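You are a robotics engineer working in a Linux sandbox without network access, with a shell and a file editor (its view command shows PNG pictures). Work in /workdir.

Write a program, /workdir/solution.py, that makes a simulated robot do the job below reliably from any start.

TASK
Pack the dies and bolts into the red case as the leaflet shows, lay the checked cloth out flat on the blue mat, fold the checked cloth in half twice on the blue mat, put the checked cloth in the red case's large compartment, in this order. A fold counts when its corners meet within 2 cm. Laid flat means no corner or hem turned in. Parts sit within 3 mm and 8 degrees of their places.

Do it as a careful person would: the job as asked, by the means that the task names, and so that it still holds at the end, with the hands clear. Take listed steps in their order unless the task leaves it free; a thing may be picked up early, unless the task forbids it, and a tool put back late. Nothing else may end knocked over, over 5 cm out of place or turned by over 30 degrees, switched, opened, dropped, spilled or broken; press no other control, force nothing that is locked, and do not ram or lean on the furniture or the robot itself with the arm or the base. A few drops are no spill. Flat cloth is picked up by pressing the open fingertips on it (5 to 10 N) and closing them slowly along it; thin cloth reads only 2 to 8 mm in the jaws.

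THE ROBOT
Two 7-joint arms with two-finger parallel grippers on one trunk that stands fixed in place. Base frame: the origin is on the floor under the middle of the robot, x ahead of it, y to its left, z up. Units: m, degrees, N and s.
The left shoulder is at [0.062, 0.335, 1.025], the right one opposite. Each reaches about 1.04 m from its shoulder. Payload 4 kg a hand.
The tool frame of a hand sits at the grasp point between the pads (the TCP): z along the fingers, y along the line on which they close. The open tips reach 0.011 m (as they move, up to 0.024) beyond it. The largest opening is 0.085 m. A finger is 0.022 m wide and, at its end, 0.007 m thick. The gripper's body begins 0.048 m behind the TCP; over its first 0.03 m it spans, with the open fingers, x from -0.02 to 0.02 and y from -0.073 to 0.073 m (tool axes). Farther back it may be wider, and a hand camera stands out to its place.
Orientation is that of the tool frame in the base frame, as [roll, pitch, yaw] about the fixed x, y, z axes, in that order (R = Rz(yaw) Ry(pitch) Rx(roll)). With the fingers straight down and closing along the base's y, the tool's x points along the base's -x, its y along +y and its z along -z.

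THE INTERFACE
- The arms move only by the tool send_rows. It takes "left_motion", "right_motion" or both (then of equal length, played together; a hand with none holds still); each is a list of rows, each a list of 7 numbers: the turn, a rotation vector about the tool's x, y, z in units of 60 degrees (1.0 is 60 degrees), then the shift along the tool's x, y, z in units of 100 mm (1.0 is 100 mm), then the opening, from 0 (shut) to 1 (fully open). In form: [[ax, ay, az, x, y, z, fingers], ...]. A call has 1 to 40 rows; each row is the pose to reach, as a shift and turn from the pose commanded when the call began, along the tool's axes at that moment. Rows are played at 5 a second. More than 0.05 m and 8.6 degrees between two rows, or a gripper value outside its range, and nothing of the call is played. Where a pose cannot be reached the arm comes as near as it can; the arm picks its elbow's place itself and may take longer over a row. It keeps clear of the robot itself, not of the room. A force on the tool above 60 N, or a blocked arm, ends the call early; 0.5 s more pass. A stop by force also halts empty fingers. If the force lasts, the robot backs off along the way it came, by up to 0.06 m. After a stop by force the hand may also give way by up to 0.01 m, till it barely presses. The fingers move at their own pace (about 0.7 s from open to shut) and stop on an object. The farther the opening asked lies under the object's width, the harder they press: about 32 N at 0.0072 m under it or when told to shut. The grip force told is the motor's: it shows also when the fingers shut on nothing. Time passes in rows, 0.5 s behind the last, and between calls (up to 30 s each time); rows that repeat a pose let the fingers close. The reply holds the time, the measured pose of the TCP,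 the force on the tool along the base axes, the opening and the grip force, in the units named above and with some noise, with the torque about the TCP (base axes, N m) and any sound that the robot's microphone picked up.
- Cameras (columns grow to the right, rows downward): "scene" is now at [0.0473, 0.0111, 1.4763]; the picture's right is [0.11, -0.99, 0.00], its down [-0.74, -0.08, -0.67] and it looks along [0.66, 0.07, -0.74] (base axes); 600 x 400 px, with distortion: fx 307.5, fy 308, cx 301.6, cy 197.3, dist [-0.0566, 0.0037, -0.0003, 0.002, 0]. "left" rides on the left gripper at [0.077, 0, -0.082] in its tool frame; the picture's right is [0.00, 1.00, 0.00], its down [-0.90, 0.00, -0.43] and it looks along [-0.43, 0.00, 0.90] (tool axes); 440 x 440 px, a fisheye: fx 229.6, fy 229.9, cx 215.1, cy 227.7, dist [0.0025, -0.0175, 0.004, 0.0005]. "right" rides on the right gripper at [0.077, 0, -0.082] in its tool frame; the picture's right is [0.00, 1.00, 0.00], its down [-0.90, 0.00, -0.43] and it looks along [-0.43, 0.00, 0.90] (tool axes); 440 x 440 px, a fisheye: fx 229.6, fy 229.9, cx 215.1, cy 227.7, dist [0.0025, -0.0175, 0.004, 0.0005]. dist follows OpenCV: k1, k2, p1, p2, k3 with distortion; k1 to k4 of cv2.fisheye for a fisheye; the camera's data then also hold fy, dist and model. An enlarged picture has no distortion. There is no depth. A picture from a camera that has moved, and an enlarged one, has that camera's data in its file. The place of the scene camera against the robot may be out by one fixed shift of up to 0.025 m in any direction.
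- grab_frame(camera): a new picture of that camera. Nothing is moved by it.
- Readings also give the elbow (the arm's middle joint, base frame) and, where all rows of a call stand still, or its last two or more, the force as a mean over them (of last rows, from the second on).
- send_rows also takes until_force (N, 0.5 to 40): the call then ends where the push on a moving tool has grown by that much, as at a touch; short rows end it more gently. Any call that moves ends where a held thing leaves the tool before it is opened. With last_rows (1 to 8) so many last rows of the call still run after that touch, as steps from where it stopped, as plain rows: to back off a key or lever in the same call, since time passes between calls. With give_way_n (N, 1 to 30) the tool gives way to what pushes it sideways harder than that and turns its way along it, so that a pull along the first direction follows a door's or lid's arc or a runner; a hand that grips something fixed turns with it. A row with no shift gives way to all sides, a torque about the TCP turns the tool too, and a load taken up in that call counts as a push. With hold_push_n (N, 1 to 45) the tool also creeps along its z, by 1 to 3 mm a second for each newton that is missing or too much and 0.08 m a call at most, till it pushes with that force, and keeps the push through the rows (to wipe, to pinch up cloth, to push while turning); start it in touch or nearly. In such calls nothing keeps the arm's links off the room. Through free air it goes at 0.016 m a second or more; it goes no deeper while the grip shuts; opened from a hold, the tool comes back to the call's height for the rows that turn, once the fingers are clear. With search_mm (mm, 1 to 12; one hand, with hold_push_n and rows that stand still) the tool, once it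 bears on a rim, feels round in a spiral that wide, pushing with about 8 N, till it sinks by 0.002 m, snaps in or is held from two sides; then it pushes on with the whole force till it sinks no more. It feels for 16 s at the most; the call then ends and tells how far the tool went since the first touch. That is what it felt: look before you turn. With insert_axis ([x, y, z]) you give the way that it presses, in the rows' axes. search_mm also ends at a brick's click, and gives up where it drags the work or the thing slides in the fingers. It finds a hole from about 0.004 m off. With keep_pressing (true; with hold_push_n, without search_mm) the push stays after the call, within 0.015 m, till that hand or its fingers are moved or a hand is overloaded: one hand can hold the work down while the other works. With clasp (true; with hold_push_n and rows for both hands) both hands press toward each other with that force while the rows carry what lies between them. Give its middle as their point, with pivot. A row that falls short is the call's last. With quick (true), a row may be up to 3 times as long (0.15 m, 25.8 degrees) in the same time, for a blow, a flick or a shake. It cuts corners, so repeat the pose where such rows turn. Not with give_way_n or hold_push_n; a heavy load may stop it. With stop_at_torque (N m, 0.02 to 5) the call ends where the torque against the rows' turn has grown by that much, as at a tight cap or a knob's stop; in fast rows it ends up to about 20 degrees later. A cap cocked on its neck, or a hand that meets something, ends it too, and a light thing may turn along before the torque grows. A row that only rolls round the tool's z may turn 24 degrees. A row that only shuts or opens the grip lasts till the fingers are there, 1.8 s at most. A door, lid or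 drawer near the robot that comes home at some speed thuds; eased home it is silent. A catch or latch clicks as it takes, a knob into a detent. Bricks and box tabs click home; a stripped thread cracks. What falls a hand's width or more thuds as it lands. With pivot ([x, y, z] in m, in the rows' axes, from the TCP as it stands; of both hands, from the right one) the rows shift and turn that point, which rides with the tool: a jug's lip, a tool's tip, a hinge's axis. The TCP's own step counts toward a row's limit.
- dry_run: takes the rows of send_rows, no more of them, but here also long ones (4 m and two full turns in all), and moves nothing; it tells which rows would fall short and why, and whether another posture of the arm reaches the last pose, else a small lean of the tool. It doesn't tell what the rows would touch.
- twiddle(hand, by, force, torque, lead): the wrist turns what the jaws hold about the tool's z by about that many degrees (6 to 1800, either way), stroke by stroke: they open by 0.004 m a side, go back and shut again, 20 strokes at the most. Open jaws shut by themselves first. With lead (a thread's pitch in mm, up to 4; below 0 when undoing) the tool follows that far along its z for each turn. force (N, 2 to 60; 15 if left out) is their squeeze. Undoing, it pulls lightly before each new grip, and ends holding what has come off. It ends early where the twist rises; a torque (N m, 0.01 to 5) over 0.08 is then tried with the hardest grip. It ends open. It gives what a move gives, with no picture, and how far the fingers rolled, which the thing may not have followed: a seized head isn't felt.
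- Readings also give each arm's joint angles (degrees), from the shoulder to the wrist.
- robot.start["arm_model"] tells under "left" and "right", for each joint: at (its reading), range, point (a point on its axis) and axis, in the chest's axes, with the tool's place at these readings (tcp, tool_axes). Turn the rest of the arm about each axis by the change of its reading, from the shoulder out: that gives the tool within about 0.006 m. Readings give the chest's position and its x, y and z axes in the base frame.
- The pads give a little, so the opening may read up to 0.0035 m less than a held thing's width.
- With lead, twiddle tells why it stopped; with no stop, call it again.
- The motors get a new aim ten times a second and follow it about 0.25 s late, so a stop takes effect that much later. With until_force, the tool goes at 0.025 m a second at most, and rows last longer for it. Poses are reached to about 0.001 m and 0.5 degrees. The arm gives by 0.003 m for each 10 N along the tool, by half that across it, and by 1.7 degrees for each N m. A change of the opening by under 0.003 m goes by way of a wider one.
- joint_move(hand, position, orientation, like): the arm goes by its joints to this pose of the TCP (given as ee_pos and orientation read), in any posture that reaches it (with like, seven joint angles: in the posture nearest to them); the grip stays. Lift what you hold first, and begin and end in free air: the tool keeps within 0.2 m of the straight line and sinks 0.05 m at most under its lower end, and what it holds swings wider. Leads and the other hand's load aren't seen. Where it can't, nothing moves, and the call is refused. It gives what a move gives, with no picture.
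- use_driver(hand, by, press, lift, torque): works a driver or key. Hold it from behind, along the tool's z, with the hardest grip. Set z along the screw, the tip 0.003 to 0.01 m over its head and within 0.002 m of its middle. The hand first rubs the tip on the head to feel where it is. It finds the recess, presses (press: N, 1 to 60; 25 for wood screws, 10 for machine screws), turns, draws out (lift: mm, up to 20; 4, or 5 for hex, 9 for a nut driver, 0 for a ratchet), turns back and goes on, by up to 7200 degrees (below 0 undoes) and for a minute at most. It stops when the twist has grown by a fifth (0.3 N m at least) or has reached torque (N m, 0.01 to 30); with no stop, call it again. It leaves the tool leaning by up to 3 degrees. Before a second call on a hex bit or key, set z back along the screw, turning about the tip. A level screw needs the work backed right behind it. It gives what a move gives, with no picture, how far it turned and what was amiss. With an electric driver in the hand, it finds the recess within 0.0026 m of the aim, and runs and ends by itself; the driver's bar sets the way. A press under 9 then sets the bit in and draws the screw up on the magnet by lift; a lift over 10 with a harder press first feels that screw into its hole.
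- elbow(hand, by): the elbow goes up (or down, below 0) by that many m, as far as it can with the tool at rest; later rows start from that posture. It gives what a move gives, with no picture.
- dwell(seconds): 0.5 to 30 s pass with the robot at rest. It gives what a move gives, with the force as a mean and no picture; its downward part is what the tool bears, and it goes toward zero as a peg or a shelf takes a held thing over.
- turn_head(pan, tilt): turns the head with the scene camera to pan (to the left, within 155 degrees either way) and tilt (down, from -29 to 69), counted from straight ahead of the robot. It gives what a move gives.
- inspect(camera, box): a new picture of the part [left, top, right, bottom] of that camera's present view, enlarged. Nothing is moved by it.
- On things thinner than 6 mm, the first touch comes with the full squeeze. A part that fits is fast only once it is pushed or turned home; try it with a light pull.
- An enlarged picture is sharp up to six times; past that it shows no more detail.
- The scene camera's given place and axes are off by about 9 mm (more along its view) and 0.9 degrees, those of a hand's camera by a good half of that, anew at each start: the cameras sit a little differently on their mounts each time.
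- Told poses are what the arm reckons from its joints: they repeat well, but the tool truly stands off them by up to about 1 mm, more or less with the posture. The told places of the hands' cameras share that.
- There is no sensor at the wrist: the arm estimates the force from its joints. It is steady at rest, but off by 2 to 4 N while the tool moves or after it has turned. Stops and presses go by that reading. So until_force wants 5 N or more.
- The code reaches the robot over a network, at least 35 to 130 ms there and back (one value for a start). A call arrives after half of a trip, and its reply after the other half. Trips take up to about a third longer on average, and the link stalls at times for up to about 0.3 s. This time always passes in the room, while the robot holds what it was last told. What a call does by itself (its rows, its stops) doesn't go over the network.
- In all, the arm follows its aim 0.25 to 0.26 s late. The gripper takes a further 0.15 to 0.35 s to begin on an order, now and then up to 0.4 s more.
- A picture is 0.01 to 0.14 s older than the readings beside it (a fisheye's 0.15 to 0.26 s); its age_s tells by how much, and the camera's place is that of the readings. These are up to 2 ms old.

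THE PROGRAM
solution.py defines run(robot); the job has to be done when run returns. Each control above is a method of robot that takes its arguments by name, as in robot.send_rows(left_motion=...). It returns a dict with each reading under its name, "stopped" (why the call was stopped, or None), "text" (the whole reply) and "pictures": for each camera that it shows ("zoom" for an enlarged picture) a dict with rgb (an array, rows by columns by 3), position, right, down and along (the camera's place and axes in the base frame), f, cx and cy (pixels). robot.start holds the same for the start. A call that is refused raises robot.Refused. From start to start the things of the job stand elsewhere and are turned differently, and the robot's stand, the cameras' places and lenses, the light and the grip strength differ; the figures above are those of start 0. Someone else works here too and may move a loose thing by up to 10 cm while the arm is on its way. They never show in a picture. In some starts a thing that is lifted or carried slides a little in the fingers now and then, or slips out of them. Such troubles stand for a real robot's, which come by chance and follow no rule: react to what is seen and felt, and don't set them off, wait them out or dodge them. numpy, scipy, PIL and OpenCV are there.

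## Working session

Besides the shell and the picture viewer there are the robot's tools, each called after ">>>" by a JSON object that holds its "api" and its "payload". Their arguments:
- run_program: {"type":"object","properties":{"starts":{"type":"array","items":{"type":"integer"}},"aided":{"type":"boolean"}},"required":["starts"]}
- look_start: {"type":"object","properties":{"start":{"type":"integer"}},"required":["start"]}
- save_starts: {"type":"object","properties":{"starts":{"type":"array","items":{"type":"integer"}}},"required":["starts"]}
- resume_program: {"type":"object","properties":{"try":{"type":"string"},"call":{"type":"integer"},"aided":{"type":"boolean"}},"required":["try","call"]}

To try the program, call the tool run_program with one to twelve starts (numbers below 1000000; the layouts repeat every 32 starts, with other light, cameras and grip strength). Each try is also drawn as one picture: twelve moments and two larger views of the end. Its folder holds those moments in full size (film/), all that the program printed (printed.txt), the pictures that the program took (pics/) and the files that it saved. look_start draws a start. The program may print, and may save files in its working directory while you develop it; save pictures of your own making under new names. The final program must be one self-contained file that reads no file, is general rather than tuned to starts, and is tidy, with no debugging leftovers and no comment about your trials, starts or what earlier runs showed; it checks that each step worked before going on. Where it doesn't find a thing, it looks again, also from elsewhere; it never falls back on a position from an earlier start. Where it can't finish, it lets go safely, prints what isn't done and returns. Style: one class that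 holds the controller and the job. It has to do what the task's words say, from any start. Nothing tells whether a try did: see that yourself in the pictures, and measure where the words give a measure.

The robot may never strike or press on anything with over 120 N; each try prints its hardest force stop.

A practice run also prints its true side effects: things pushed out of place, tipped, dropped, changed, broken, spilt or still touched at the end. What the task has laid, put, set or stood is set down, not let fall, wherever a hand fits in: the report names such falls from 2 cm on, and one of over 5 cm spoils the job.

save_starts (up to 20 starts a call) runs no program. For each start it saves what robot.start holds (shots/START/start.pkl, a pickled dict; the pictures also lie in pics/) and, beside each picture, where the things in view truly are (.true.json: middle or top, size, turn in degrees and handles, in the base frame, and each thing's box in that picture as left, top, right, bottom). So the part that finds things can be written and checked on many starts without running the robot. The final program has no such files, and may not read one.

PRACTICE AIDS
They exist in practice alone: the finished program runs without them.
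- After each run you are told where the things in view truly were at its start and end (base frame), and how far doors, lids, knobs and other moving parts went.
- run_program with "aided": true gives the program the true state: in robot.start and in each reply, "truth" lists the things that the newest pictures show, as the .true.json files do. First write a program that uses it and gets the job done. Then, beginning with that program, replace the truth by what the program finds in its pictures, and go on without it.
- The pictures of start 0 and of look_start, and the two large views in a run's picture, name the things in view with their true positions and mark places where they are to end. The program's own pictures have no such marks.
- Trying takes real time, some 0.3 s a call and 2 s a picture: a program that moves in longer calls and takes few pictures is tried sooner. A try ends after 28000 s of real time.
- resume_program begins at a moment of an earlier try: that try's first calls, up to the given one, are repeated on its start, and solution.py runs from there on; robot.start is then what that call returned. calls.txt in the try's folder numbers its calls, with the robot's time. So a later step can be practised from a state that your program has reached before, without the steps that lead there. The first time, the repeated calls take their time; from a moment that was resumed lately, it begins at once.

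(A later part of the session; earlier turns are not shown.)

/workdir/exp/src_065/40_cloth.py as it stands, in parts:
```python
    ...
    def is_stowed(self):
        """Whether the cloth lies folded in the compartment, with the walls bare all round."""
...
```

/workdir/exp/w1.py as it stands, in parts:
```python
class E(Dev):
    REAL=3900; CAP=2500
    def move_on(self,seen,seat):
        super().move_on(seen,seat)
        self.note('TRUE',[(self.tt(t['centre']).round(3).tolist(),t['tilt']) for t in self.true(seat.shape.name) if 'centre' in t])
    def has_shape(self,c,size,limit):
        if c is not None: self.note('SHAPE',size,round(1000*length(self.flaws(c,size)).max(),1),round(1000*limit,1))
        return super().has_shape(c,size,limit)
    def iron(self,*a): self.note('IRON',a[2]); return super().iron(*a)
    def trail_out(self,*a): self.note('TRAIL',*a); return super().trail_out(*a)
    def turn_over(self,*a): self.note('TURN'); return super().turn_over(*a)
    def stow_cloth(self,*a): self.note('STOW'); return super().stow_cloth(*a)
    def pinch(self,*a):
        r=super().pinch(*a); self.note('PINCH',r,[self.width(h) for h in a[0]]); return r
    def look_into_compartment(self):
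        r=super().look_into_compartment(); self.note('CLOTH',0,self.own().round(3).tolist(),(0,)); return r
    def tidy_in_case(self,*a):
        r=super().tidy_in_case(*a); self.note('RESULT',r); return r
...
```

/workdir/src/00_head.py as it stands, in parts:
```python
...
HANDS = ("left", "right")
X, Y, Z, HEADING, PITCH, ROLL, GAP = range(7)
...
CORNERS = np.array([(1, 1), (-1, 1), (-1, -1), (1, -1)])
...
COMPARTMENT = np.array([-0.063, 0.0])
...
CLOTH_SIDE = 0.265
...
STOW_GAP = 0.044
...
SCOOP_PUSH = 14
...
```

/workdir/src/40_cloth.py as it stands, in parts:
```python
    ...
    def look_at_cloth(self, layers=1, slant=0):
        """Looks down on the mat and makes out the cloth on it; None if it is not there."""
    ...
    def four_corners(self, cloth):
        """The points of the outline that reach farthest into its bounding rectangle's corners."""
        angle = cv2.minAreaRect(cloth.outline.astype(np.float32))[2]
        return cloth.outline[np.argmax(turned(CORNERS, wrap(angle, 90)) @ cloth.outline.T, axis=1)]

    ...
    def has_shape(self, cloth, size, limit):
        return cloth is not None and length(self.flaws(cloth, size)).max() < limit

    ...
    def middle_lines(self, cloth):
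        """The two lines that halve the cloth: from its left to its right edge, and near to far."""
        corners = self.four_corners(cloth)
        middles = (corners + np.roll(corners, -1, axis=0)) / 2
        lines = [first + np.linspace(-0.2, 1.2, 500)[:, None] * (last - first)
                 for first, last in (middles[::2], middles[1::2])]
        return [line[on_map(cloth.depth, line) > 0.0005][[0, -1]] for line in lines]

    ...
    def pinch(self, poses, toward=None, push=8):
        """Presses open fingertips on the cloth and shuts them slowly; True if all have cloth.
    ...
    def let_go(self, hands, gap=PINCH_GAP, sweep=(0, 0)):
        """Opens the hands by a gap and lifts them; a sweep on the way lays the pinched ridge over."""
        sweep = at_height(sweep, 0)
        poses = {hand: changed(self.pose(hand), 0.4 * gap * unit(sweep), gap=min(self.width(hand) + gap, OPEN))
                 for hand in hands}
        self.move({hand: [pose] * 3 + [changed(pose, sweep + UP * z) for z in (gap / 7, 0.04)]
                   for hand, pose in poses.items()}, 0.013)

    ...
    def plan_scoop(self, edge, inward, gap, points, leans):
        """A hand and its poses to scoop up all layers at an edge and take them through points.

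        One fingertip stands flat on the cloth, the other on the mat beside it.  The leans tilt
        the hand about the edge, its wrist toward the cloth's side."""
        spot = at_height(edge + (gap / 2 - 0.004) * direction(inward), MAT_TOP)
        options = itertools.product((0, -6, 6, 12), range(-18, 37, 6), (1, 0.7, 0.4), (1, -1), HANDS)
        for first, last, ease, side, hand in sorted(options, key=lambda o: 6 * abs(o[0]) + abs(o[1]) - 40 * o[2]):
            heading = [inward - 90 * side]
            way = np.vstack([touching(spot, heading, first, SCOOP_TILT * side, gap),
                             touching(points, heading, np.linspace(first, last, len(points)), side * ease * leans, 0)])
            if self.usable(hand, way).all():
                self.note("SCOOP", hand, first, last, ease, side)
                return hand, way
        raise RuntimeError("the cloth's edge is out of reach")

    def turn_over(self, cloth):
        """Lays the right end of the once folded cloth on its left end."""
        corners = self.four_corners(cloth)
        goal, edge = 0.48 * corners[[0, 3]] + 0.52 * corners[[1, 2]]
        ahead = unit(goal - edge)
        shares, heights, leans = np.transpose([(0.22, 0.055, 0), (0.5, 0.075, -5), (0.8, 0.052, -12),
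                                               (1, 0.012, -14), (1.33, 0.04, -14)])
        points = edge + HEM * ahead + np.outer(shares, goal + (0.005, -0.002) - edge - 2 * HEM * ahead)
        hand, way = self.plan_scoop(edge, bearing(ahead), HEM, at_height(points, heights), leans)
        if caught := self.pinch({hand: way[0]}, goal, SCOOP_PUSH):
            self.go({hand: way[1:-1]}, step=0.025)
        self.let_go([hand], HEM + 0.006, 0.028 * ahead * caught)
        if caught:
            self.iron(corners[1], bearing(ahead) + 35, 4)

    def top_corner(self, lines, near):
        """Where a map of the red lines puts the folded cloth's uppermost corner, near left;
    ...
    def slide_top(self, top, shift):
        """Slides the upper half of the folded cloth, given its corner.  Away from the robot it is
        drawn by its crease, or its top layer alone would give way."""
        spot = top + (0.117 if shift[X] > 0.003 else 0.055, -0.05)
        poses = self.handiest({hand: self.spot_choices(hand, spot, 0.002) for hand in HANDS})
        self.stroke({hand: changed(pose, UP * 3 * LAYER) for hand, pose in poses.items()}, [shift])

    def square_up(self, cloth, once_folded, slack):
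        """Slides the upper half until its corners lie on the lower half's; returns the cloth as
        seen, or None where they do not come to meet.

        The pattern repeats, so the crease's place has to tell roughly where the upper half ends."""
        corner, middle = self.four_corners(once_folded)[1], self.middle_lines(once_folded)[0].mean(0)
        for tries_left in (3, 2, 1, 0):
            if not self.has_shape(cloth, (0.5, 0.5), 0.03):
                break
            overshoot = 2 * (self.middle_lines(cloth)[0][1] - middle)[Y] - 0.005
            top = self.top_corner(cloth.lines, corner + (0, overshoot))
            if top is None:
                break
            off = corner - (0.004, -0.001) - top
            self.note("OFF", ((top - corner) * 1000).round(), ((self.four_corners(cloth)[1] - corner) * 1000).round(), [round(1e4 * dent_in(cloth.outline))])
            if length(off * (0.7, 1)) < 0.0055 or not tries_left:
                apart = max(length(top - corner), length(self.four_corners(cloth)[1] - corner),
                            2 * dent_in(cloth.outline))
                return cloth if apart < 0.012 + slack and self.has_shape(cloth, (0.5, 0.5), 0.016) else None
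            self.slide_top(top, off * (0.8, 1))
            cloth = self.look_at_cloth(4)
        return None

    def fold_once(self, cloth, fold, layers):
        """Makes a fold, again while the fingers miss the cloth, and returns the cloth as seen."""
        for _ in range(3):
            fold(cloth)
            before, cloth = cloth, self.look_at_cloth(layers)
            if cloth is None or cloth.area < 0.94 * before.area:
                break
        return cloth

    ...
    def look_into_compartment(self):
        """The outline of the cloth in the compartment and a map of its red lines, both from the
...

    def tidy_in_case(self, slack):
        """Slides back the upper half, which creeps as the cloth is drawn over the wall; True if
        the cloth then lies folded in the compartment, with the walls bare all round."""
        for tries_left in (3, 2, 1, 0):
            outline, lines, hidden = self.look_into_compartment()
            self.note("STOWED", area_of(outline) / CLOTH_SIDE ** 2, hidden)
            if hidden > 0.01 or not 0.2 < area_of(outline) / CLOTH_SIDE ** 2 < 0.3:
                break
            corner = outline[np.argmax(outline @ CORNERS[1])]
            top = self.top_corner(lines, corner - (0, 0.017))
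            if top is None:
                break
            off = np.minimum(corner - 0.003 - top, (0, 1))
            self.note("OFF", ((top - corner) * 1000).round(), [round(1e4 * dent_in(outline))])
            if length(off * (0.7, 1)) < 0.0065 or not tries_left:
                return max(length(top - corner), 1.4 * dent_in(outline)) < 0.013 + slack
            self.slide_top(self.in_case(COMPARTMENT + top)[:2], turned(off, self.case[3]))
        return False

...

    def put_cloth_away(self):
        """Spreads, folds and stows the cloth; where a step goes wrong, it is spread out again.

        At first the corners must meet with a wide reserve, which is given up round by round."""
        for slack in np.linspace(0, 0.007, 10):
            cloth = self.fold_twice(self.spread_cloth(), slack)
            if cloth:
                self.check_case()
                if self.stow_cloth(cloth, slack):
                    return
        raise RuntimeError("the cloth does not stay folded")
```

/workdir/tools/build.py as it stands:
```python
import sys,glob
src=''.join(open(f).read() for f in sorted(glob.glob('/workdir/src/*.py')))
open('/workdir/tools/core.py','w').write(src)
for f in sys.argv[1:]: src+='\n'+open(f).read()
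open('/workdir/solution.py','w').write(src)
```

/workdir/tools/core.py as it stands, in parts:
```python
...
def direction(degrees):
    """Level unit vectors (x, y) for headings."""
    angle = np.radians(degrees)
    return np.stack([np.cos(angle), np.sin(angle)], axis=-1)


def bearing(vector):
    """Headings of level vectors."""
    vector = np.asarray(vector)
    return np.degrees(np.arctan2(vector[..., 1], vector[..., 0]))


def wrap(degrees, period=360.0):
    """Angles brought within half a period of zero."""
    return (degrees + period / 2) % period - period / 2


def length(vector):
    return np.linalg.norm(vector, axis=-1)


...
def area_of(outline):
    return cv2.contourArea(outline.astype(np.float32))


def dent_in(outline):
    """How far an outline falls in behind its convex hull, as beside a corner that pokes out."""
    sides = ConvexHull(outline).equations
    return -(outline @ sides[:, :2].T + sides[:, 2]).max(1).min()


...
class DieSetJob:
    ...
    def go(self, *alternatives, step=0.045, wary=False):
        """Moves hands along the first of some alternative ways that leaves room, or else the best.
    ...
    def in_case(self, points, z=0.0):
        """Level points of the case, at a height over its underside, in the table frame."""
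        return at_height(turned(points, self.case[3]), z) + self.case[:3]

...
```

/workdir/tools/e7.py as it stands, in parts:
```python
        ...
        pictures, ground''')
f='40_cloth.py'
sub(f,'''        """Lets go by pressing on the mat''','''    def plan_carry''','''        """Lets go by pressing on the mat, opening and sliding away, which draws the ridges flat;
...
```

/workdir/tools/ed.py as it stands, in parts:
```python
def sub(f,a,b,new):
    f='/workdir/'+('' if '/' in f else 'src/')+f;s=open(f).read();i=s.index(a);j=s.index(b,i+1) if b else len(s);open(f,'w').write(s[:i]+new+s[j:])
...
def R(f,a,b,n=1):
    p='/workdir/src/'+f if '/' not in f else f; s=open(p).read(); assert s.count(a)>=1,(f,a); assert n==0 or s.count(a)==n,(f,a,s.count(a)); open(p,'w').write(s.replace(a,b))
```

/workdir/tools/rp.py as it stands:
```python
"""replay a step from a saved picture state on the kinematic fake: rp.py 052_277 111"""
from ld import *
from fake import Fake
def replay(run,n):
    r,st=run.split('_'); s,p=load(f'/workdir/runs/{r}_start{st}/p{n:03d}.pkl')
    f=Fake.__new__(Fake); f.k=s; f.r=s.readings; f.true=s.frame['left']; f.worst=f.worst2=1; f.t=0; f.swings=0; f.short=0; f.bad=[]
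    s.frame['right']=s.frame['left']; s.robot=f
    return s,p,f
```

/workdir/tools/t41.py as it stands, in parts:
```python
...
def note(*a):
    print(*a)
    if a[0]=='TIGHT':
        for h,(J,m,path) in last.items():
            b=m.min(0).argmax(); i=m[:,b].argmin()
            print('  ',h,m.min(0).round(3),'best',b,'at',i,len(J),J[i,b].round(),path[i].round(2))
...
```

```bash
cd /workdir/tools && python3 - <<'E'
from ed import *
f='40_cloth.py'
R(f,"(1, 0.7, 0.4), (1, -1), HANDS)","(1, 0.7, 0.4, 0), (1, -1), HANDS)")
R(f,"goal + (0.005, -0.002) - edge","goal + (0.005, 0.003) - edge")
sub(f,"    def square_up(","    def fold_once(",'''    def square_up(self, cloth, once_folded, slack):
        """Slides the upper half until its corners lie on the lower half's; returns the cloth as
        seen, or None where they do not come to meet.

        The pattern repeats, so the crease's place has to tell roughly where the upper half ends."""
        corner, middle = self.four_corners(once_folded)[1], self.middle_lines(once_folded)[0].mean(0)
        for tries_left in (3, 2, 1, 0):
            if not self.has_shape(cloth, (0.5, 0.5), 0.03):
                break
            overshoot = 2 * (self.middle_lines(cloth)[0][1] - middle)[Y] - 0.005
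            top = self.top_corner(cloth.lines, corner + (0, overshoot))
            if top is None:
                break
            off = corner + TOP_LEAD - top
            self.note("OFF", ((top - corner) * 1000).round(), ((self.four_corners(cloth)[1] - corner) * 1000).round(), [round(1e4 * dent_in(cloth.outline))])
            if length(off * (0.7, 1)) < 0.0055 or not tries_left:
                apart = length(np.array([top, self.four_corners(cloth)[1]]) - corner - TOP_LEAD / 2).max()
                meeting = max(apart, 2 * dent_in(cloth.outline)) < 0.012 + slack
                return cloth if meeting and self.has_shape(cloth, (0.5, 0.5), 0.017) else None
            self.slide_top(top, off * (0.8, 1))
            cloth = self.look_at_cloth(4)
        return None

''')
sub(f,"    def tidy_in_case(","    def put_cloth_away(",'''    def is_stowed(self, slack):
        """True if the cloth lies folded in the compartment, with the walls bare all round."""
        outline, lines, hidden = self.look_into_compartment()
        self.note("STOWED", area_of(outline) / CLOTH_SIDE ** 2, hidden)
        if hidden > 0.01 or not 0.2 < area_of(outline) / CLOTH_SIDE ** 2 < 0.3:
            return False
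        corner = outline[np.argmax(outline @ CORNERS[1])]
        top = self.top_corner(lines, corner - (0, 0.015))
        self.note("OFF", None if top is None else ((top - corner) * 1000).round(), [round(1e4 * dent_in(outline))])
        return top is not None and max(length(top - corner), 1.4 * dent_in(outline)) < 0.013 + slack

    def stow_cloth(self, cloth, slack):
        """Takes the folded cloth by its last crease and draws it over the case's wall into the
        compartment; True if it then lies there as it should."""
        asides, heights, leans = np.transpose([(0.165, 0.016, -25), (0.12, 0.042, -30), (0.017, 0.042, -30),
                                               (-0.024, 0.03, -24), (-0.039, 0.012, -20)])
        points = self.in_case(COMPARTMENT + np.outer(asides, (0, 1)), heights)
        for _ in range(4):
            hems, crease = self.middle_lines(cloth)[0]
            hand, way = self.plan_scoop(crease, bearing(hems - crease), STOW_GAP, points, leans)
            if self.pinch({hand: way[0]}, hems, SCOOP_PUSH):
                way[:, HEADING] += wrap(self.case[3] - way[0, HEADING], 90)
                self.lost_at = points[2, :2]
                self.go({hand: way[1:]}, step=0.025)
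                self.let_go([hand], 0.016, 0.01 * direction(self.case[3] - 90))
                return self.is_stowed(slack)
            self.let_go([hand])
            cloth = self.look_at_cloth(4)
            if not self.has_shape(cloth, (0.5, 0.5), 0.018):
                break
        return False

''')
E
cd /workdir; sed -i 's/tidy_in_case/is_stowed/g' exp/w1.py; cat src/00_head.py; cat tools/smoke.py; cat exp/w2.py
```

```text
"""Packs the die set into the red case, then spreads, folds and stows the checked cloth.

Places are given in the table frame: its origin lies on the table top under the middle of
the blue mat, x points away from the robot, y to the left and z up.  A hand's pose is the
vector (x, y, z, heading, pitch, roll, gap): the camera's side of the hand faces the
heading, the fingers lean toward it by the pitch, and the gap is the opening asked for.
"""

import contextlib
import itertools
import re
from collections import namedtuple

import cv2
import numpy as np
from scipy import ndimage
from scipy.optimize import least_squares
from scipy.spatial import ConvexHull
from scipy.spatial.transform import Rotation

HANDS = ("left", "right")
X, Y, Z, HEADING, PITCH, ROLL, GAP = range(7)
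UP = np.array([0.0, 0.0, 1.0])
# A rectangle's corners: far left, near left, near right, far right.
CORNERS = np.array([(1, 1), (-1, 1), (-1, -1), (1, -1)])
OPEN = 0.085
WRIST_BACK = 0.312
# How far from the shoulder the wrist gets: at least and at most, and with ease.
REACH = (0.28, 0.715)
EASY_REACH = 0.68
FINGER_WIDTH = 0.022
PAD = (0.007, 0.0375)
USUAL_TABLE_HEIGHT = 0.74
MAT_HALF = np.array([0.183, 0.178])
MAT_TOP = 0.002
MAT_COLOUR = np.array([73, 101, 130])

# Balls that cover a hand, in its tool frame: x, y, y per unit of gap, z, z per unit of the
# fingertips' reach, radius.  The first FINGER_BALLS of them are the fingers' ends.
HAND_BALLS = np.array(
    [(x, side * 0.004, side * 0.5, z, 1, 0.005) for side in (-1, 1)
     for x in (-0.007, 0, 0.007) for z in (-0.004, -0.013)]
    + [(x, side * 0.007, side * 0.5, z, 1, 0.008) for side in (-1, 1)
       for x in (-0.005, 0.005) for z in (-0.024, -0.035)]
    + [ball for side in (-1, 1) for ball in (
        (0, side * 0.014, side * 0.5, -0.050, 1, 0.016),
        (0, side * 0.030, side * 0.35, -0.056, 0.5, 0.020),
        (0, side * 0.043, side * 0.13, -0.072, 0, 0.021),
        (0.055, side * 0.028, 0, -0.155, 0, 0.026))]
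    + [(0, 0, 0, -0.075, 0, 0.032), (0, 0, 0, -0.11, 0, 0.043), (0, 0, 0, -0.16, 0, 0.047),
       (0, 0, 0, -0.21, 0, 0.047), (0, 0, 0, -0.26, 0, 0.05), (0.079, 0, 0, -0.093, 0, 0.028)])
FINGER_BALLS = 20
ARM_RADII = np.concatenate([HAND_BALLS[:, -1], np.full(11, 0.06)])
ELBOW_BALL = -6
ELBOW_ROOM = 0.095
# Room beyond this is of no further use.
AMPLE = 0.004

# A turned part as it stands: its drums (radius, from height, to height), its bore (radius,
# height of the floor) and further circles that show on it (radius, height).
Shape = namedtuple("Shape", "name radius height drums bore rims")
# A part as seen: the middle of its lower end, its axis, and how well the pictures bore it out.
Sighting = namedtuple("Sighting", "shape base axis support")
# A part's place, from the case's middle, with the radius and the height of the hole's mouth.
Seat = namedtuple("Seat", "shape place radius height")

# The die set as the leaflet shows it, and in its order.
DIE_SIZES = (("small", 0.010, 0.022, 0.0628), ("medium", 0.0125, 0.024, 0.0107),
             ("large", 0.016, 0.027, -0.0517))
BOLT = Shape("bolt", 0.0065, 0.043, ((0.0038, 0, 0.035), (0.0065, 0.035, 0.0424)), (0, 0),
             ((0.0059, 0.043), (0.0033, 0.043)))
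DIE_HOLE = 0.00425
SEATS = (
    [Seat(Shape(f"{size} socket die", r + 0.005, h, ((r + 0.005, 0, h),), (r, 0.0065),
                ((r, h - 0.0005), (DIE_HOLE, 0.0065))), (0.1195, y), r + 0.006, 0.014)
     for size, r, h, y in DIE_SIZES]
    + [Seat(Shape(f"{size} spigot die", r + 0.002, h, ((r + 0.002, 0, 0.007), (r, 0.007, h - 0.0034)),
                  (0, 0), ((r - 0.002, h), (DIE_HOLE, h))), (0.0604, y), r + 0.003, 0.014)
       for size, r, h, y in DIE_SIZES]
    + [Seat(BOLT, (0.0905, y), 0.0046, 0.023) for y in (-0.019, 0.038)])
SHAPES = list(dict.fromkeys(seat.shape for seat in SEATS))
CASE_HALF = np.array([0.155, 0.093])
CASE_HEIGHT = 0.024
CASE_FLOOR = 0.004
BUSH_RADIUS = 0.0075
DIVIDER = 0.026
COMPARTMENT = np.array([-0.063, 0.0])
# Where the hands look for loose things: on the mat, and on the table's free side.
SEARCH_SPOTS = np.array([(-0.05, 0.3), (-0.05, 0.09), (0.07, 0.27), (-0.04, -0.1), (0.07, 0.0)])

CLOTH_SIDE = 0.265
LAYER = 0.002
# How far the first red lines run from a hem.
LINES = np.array([0.029, 0.0635, 0.098])
CLOTH_PLACE = np.array([-0.015, 0.0])
CLOTH_ROOM = np.array([0.15, 0.16])
CREASE_PLACE = np.array([-0.015, 0.0])
PINCH_GAP = 0.03
STOW_GAP = 0.044
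SCOOP_TILT = 3.6
SCOOP_PUSH = 14
# So much of the cloth's end is taken up between the fingers for the second fold.
HEM = 0.052
# Fingers on cloth always lean a little: their edges take it along, where flat ends would slide.
LEANS = (-24, -18, -12, *range(12, 66, 6))
MAP_STEP = 0.001
MAP_HALF = MAT_HALF - 0.004

# A tip of the cloth's outline: where it is, the heading into the cloth, the angle between
# its sides, and whether it is one of the cloth's own corners.
Tip = namedtuple("Tip", "point inward angle corner")
# The cloth as seen on the mat: maps of how deep a spot lies within it and of its red
# lines, its outline (anticlockwise), its area, its tips, and the camera's place.
Cloth = namedtuple("Cloth", "depth lines outline area tips seen_from")
# runs the cloth stage of the built solution.py on the kinematic fake, with saved pictures
from rp import *
import os,time,importlib.util,io
sp=importlib.util.spec_from_file_location('sol','/workdir/solution.py'); sol=importlib.util.module_from_spec(sp); sys.modules['sol']=sol; sp.loader.exec_module(sol)
d='/workdir/runs/054_start446'; L=[(int(l.split()[0][1:]),l.split('CLOTH')[1].split()[0]) for l in open(d+'/log.txt') if '] CLOTH' in l]
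L=L[1:[a for _,a in L].index('0')+1]; print(L)
k=max(i for i,(n,a) in enumerate(L) if float(a)>.06)
s,p,f=replay('054_446',L[0][0]); del s.note
s.__class__=getattr(sol,'C',sol.DieSetJob); s.log=io.StringIO(); s.t0=time.time(); s.CAP=1e9; s.packed=list(sol.SEATS); s.loose=[]
pics=[load(d+'/p%03d.pkl'%n)[1] for n,_ in L]; last=pics.pop(); a,b=pics[:k+1],pics[k+1:]; cur=[a]
s.enlarge=lambda h,pts:last if pts[...,1].mean()<-.2 else cur[0].pop(0) if len(cur[0])>1 else cur[0][0]
fb=s.fold_by_crease
def fold(c): fb(c); cur[0]=b
s.fold_by_crease=fold
s.check_case=lambda:0
if hasattr(sol,'Dev'): s.call=lambda c,**k:sol.DieSetJob.call(s,c,**k)
try: print(s.put_cloth_away(),len(a),len(b),f.t,f.short,f.worst,f.worst2)
except RuntimeError as e: print(e)
s.move({h:[np.array([-.24,y,.3,0,24,0,0])] for h,y in zip(HANDS,(.1,-.1))}); s.retreat()
print(*[l.split('] ')[1][:28].replace(' ','_') if 'SHAPE' in l or 'OFF' in l else l.split('] ')[1].split()[0] for l in s.log.getvalue().splitlines() if '] ' in l][:90])
LAST=[]
class C(E):
    REAL=3700
    def look_at_cloth(self,*a,**k):
        c=super().look_at_cloth(*a,**k); LAST[:]=[c]; return c
    def curls(self,c):
        r=super().curls(c); o=self.own(); self.rounds=getattr(self,'rounds',0)+1
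        self.note('CURL',(r*1000+4).round(),[round(o[np.argmax(o[:,:2]@k),2]*1000) for k in CORNERS])
        return r+np.array([0,0,0,.02])*(self.rounds==2)
    def square_up(self,c,corner):
        r=super().square_up(c,corner)
        if r is None and self.has_shape(LAST[0],(.5,.5),.025): self.note('TROUBLE','forced'); return LAST[0]
        return r
def run(robot):
    s=C(robot); s.k=int(re.search(r'start(\d+)',os.getcwd())[1])//32
    try:
        s.work()
        while len(s.packed)==8: s.attempt(s.put_cloth_away)
    except TimeoutError: pass
    except Exception: s.note(traceback.format_exc()); print('EXC')
```

```bash
cd /workdir/tools && python3 - <<'E'
from ed import *
f='40_cloth.py'
R('00_head.py',"# Fingers on cloth always lean","# The upper half is laid a little ahead, as it creeps back when the cloth is drawn into the case.\nTOP_LEAD = np.array([-0.003, 0.006])\n# Fingers on cloth always lean")
R(f,'''        for slack in np.linspace(0, 0.007, 10):
''','''        for count in self.rounds:
            slack = min(0.0012 * count, 0.007)
''')
E
cd /workdir; grep -n "self.lifted_by\b" src/10_arm.py; sed -i 's/^\(\s*\)self.lifted_by = \[\]$/&\n\1self.rounds = iter(range(15))/' src/10_arm.py; sed -n 1,45p src/10_arm.py
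cat > exp/w2.py <<'E'
class C(E):
    pass
E
sed -i 's/^s.check_case=lambda:0/s.check_case=lambda:0; s.rounds=iter(range(2))/' tools/smoke.py
python3 tools/build.py exp/dev.py exp/w1.py exp/w2.py; cd tools; (timeout 250 python3 smoke.py 2>&1 | tail -5 | cut -c1-1500) & (timeout 250 python3 t36.py 31 3 5 2>&1 | tail -6| cut -c1-300); wait
```

```text
33:        self.lifted_by = []

class DieSetJob:
    """The controller of the two arms, and the job that they do."""

    def __init__(self, robot):
        self.robot = robot
        self.readings = dict(robot.start)
        self.arm_model = robot.start["arm_model"]
        self.gap = dict.fromkeys(HANDS, OPEN)
        # The table frame (x, y, z, heading) in the base frame, as each arm and the head see it.
        self.frame = {name: np.array([0, 0, USUAL_TABLE_HEIGHT, 0]) for name in (*HANDS, "scene")}
        # How each camera truly sits on its mount: a shift and a turn in the camera's own axes.
        self.mount = {name: np.zeros(6) for name in self.frame}
        self.white_balance = dict.fromkeys(self.frame, 1.0)
        # The told place and axes of each hand's camera in its tool frame.
        self.lens = {}
        self.first_pictures = {name: self.prepare(robot.start["pictures"][name], name)
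                               for name in self.frame}
        self.table_ends = [-np.inf, np.inf]
        self.front_edge = -MAT_HALF[0]
        self.near_hand, self.far_hand = HANDS
        self.rest = {}
        self.resting_arm = {}
        self.case = None
        self.loose = []
        self.mirages = []
        self.lost_at = SEARCH_SPOTS[0]
        self.setbacks = 0
        self.packer = None
        self.packed = []
        self.fixtures = np.zeros((0, 2))
        self.heap = np.zeros((0, 2))
        self.lifted_by = []
        self.rounds = iter(range(15))
        self.chance = np.random.default_rng(0)

    # ------------------------------------------------------------------ readings

    def call(self, control, **arguments):
        reply = getattr(self.robot, control)(**arguments)
        self.readings.update(reply)
        return reply

    def to_table(self, name, point, axes):
        """A base-frame point and axes, as told for an arm or camera, in the table frame."""
31 8 moves 13 packed 8 391s cpu26 room19 arms111 sw15 short0 flip0 TIGHT[0.001, 1.0] TIGHT[0.002, 1.0]
3 8 moves 8 packed 8 366s cpu20 room14 arms131 sw28 short0 flip17 TIGHT[0.001, 1.0] TIGHT[0.003, 1.0]
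5 8 moves 8 packed 8 319s cpu17 room41 arms116 sw13 short0 flip18 TIGHT[-0.002, 1.0] TIGHT[-0.002, 1.0] TIGHT[-0.002, 1.0] TIGHT[-0.002, 1.0] TIGHT[-0.002, 1.0] TIGHT[-0.002, 1.0] TIGHT[-0.002, 1.0] TIGHT[0.003, 1.0]
```

```bash
cd /workdir/tools; sed -i 's/iter(range(2))/iter(range(1))/' smoke.py; timeout 60 python3 -u smoke.py 2>&1 | tail -5 | cut -c1-1500
```

```text
[(349, '0.0422'), (359, '0.0666'), (365, '0.0682'), (373, '0.034'), (385, '0.0184'), (390, '0.0181'), (403, '0')]
the cloth does not stay folded
CLOTH PAIR PINCH CARRY SPAN CARRY UNDO CLOTH SHAPE_(1,_1)_24.6_42.0 SMOOTH CLOTH SHAPE_(1,_1)_6.4_12.3 CLOTH FOLD TIGHT PINCH CARRY CARRY CLOTH SHAPE_(0.5,_1)_5.9_16.0 TURN SCOOP PINCH IRON CLOTH SHAPE_(0.5,_0.5)_6.3_30.0 TOP OFF_[-17.___8. CLOTH SHAPE_(0.5,_0.5)_7.6_30.0 TOP OFF_[-16.__-2. CLOTH SHAPE_(0.5,_0.5)_7.6_30.0 TOP OFF_[-16.__-2. CLOTH SHAPE_(0.5,_0.5)_7.6_30.0 TOP OFF_[-16.__-2.
```

```bash
cd /workdir/tools; sed 's/^try: print(s.put_cloth_away()/cur[0]=b[-1:]\ntry: print(s.stow_cloth(s.look_at_cloth(4),0)/' smoke.py > smoke2.py; timeout 60 python3 -u smoke2.py 2>&1 | tail -5 | cut -c1-1500; cd ..; sed -i 's/REAL=3900; CAP=2500/REAL=5000; CAP=2500/' exp/w1.py; python3 tools/build.py exp/dev.py exp/w1.py; rm -f STOP; cp -r src exp/src_073
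```

```text
[(349, '0.0422'), (359, '0.0666'), (365, '0.0682'), (373, '0.034'), (385, '0.0184'), (390, '0.0181'), (403, '0')]
False 3 3 18.437525200963343 0 0.049174014273968475 0.21698261440563674
CLOTH STOW SCOOP PINCH CLOTH STOWED TOP OFF_[-12._-21. RESULT
```

```bash
cd /workdir; sed -i 's/REAL=5000; CAP=2500/REAL=4400; CAP=2500/' exp/w1.py; python3 tools/build.py exp/dev.py exp/w1.py; python3 -c "import ast;ast.parse(open('solution.py').read())"
```

```text
(no output)
```

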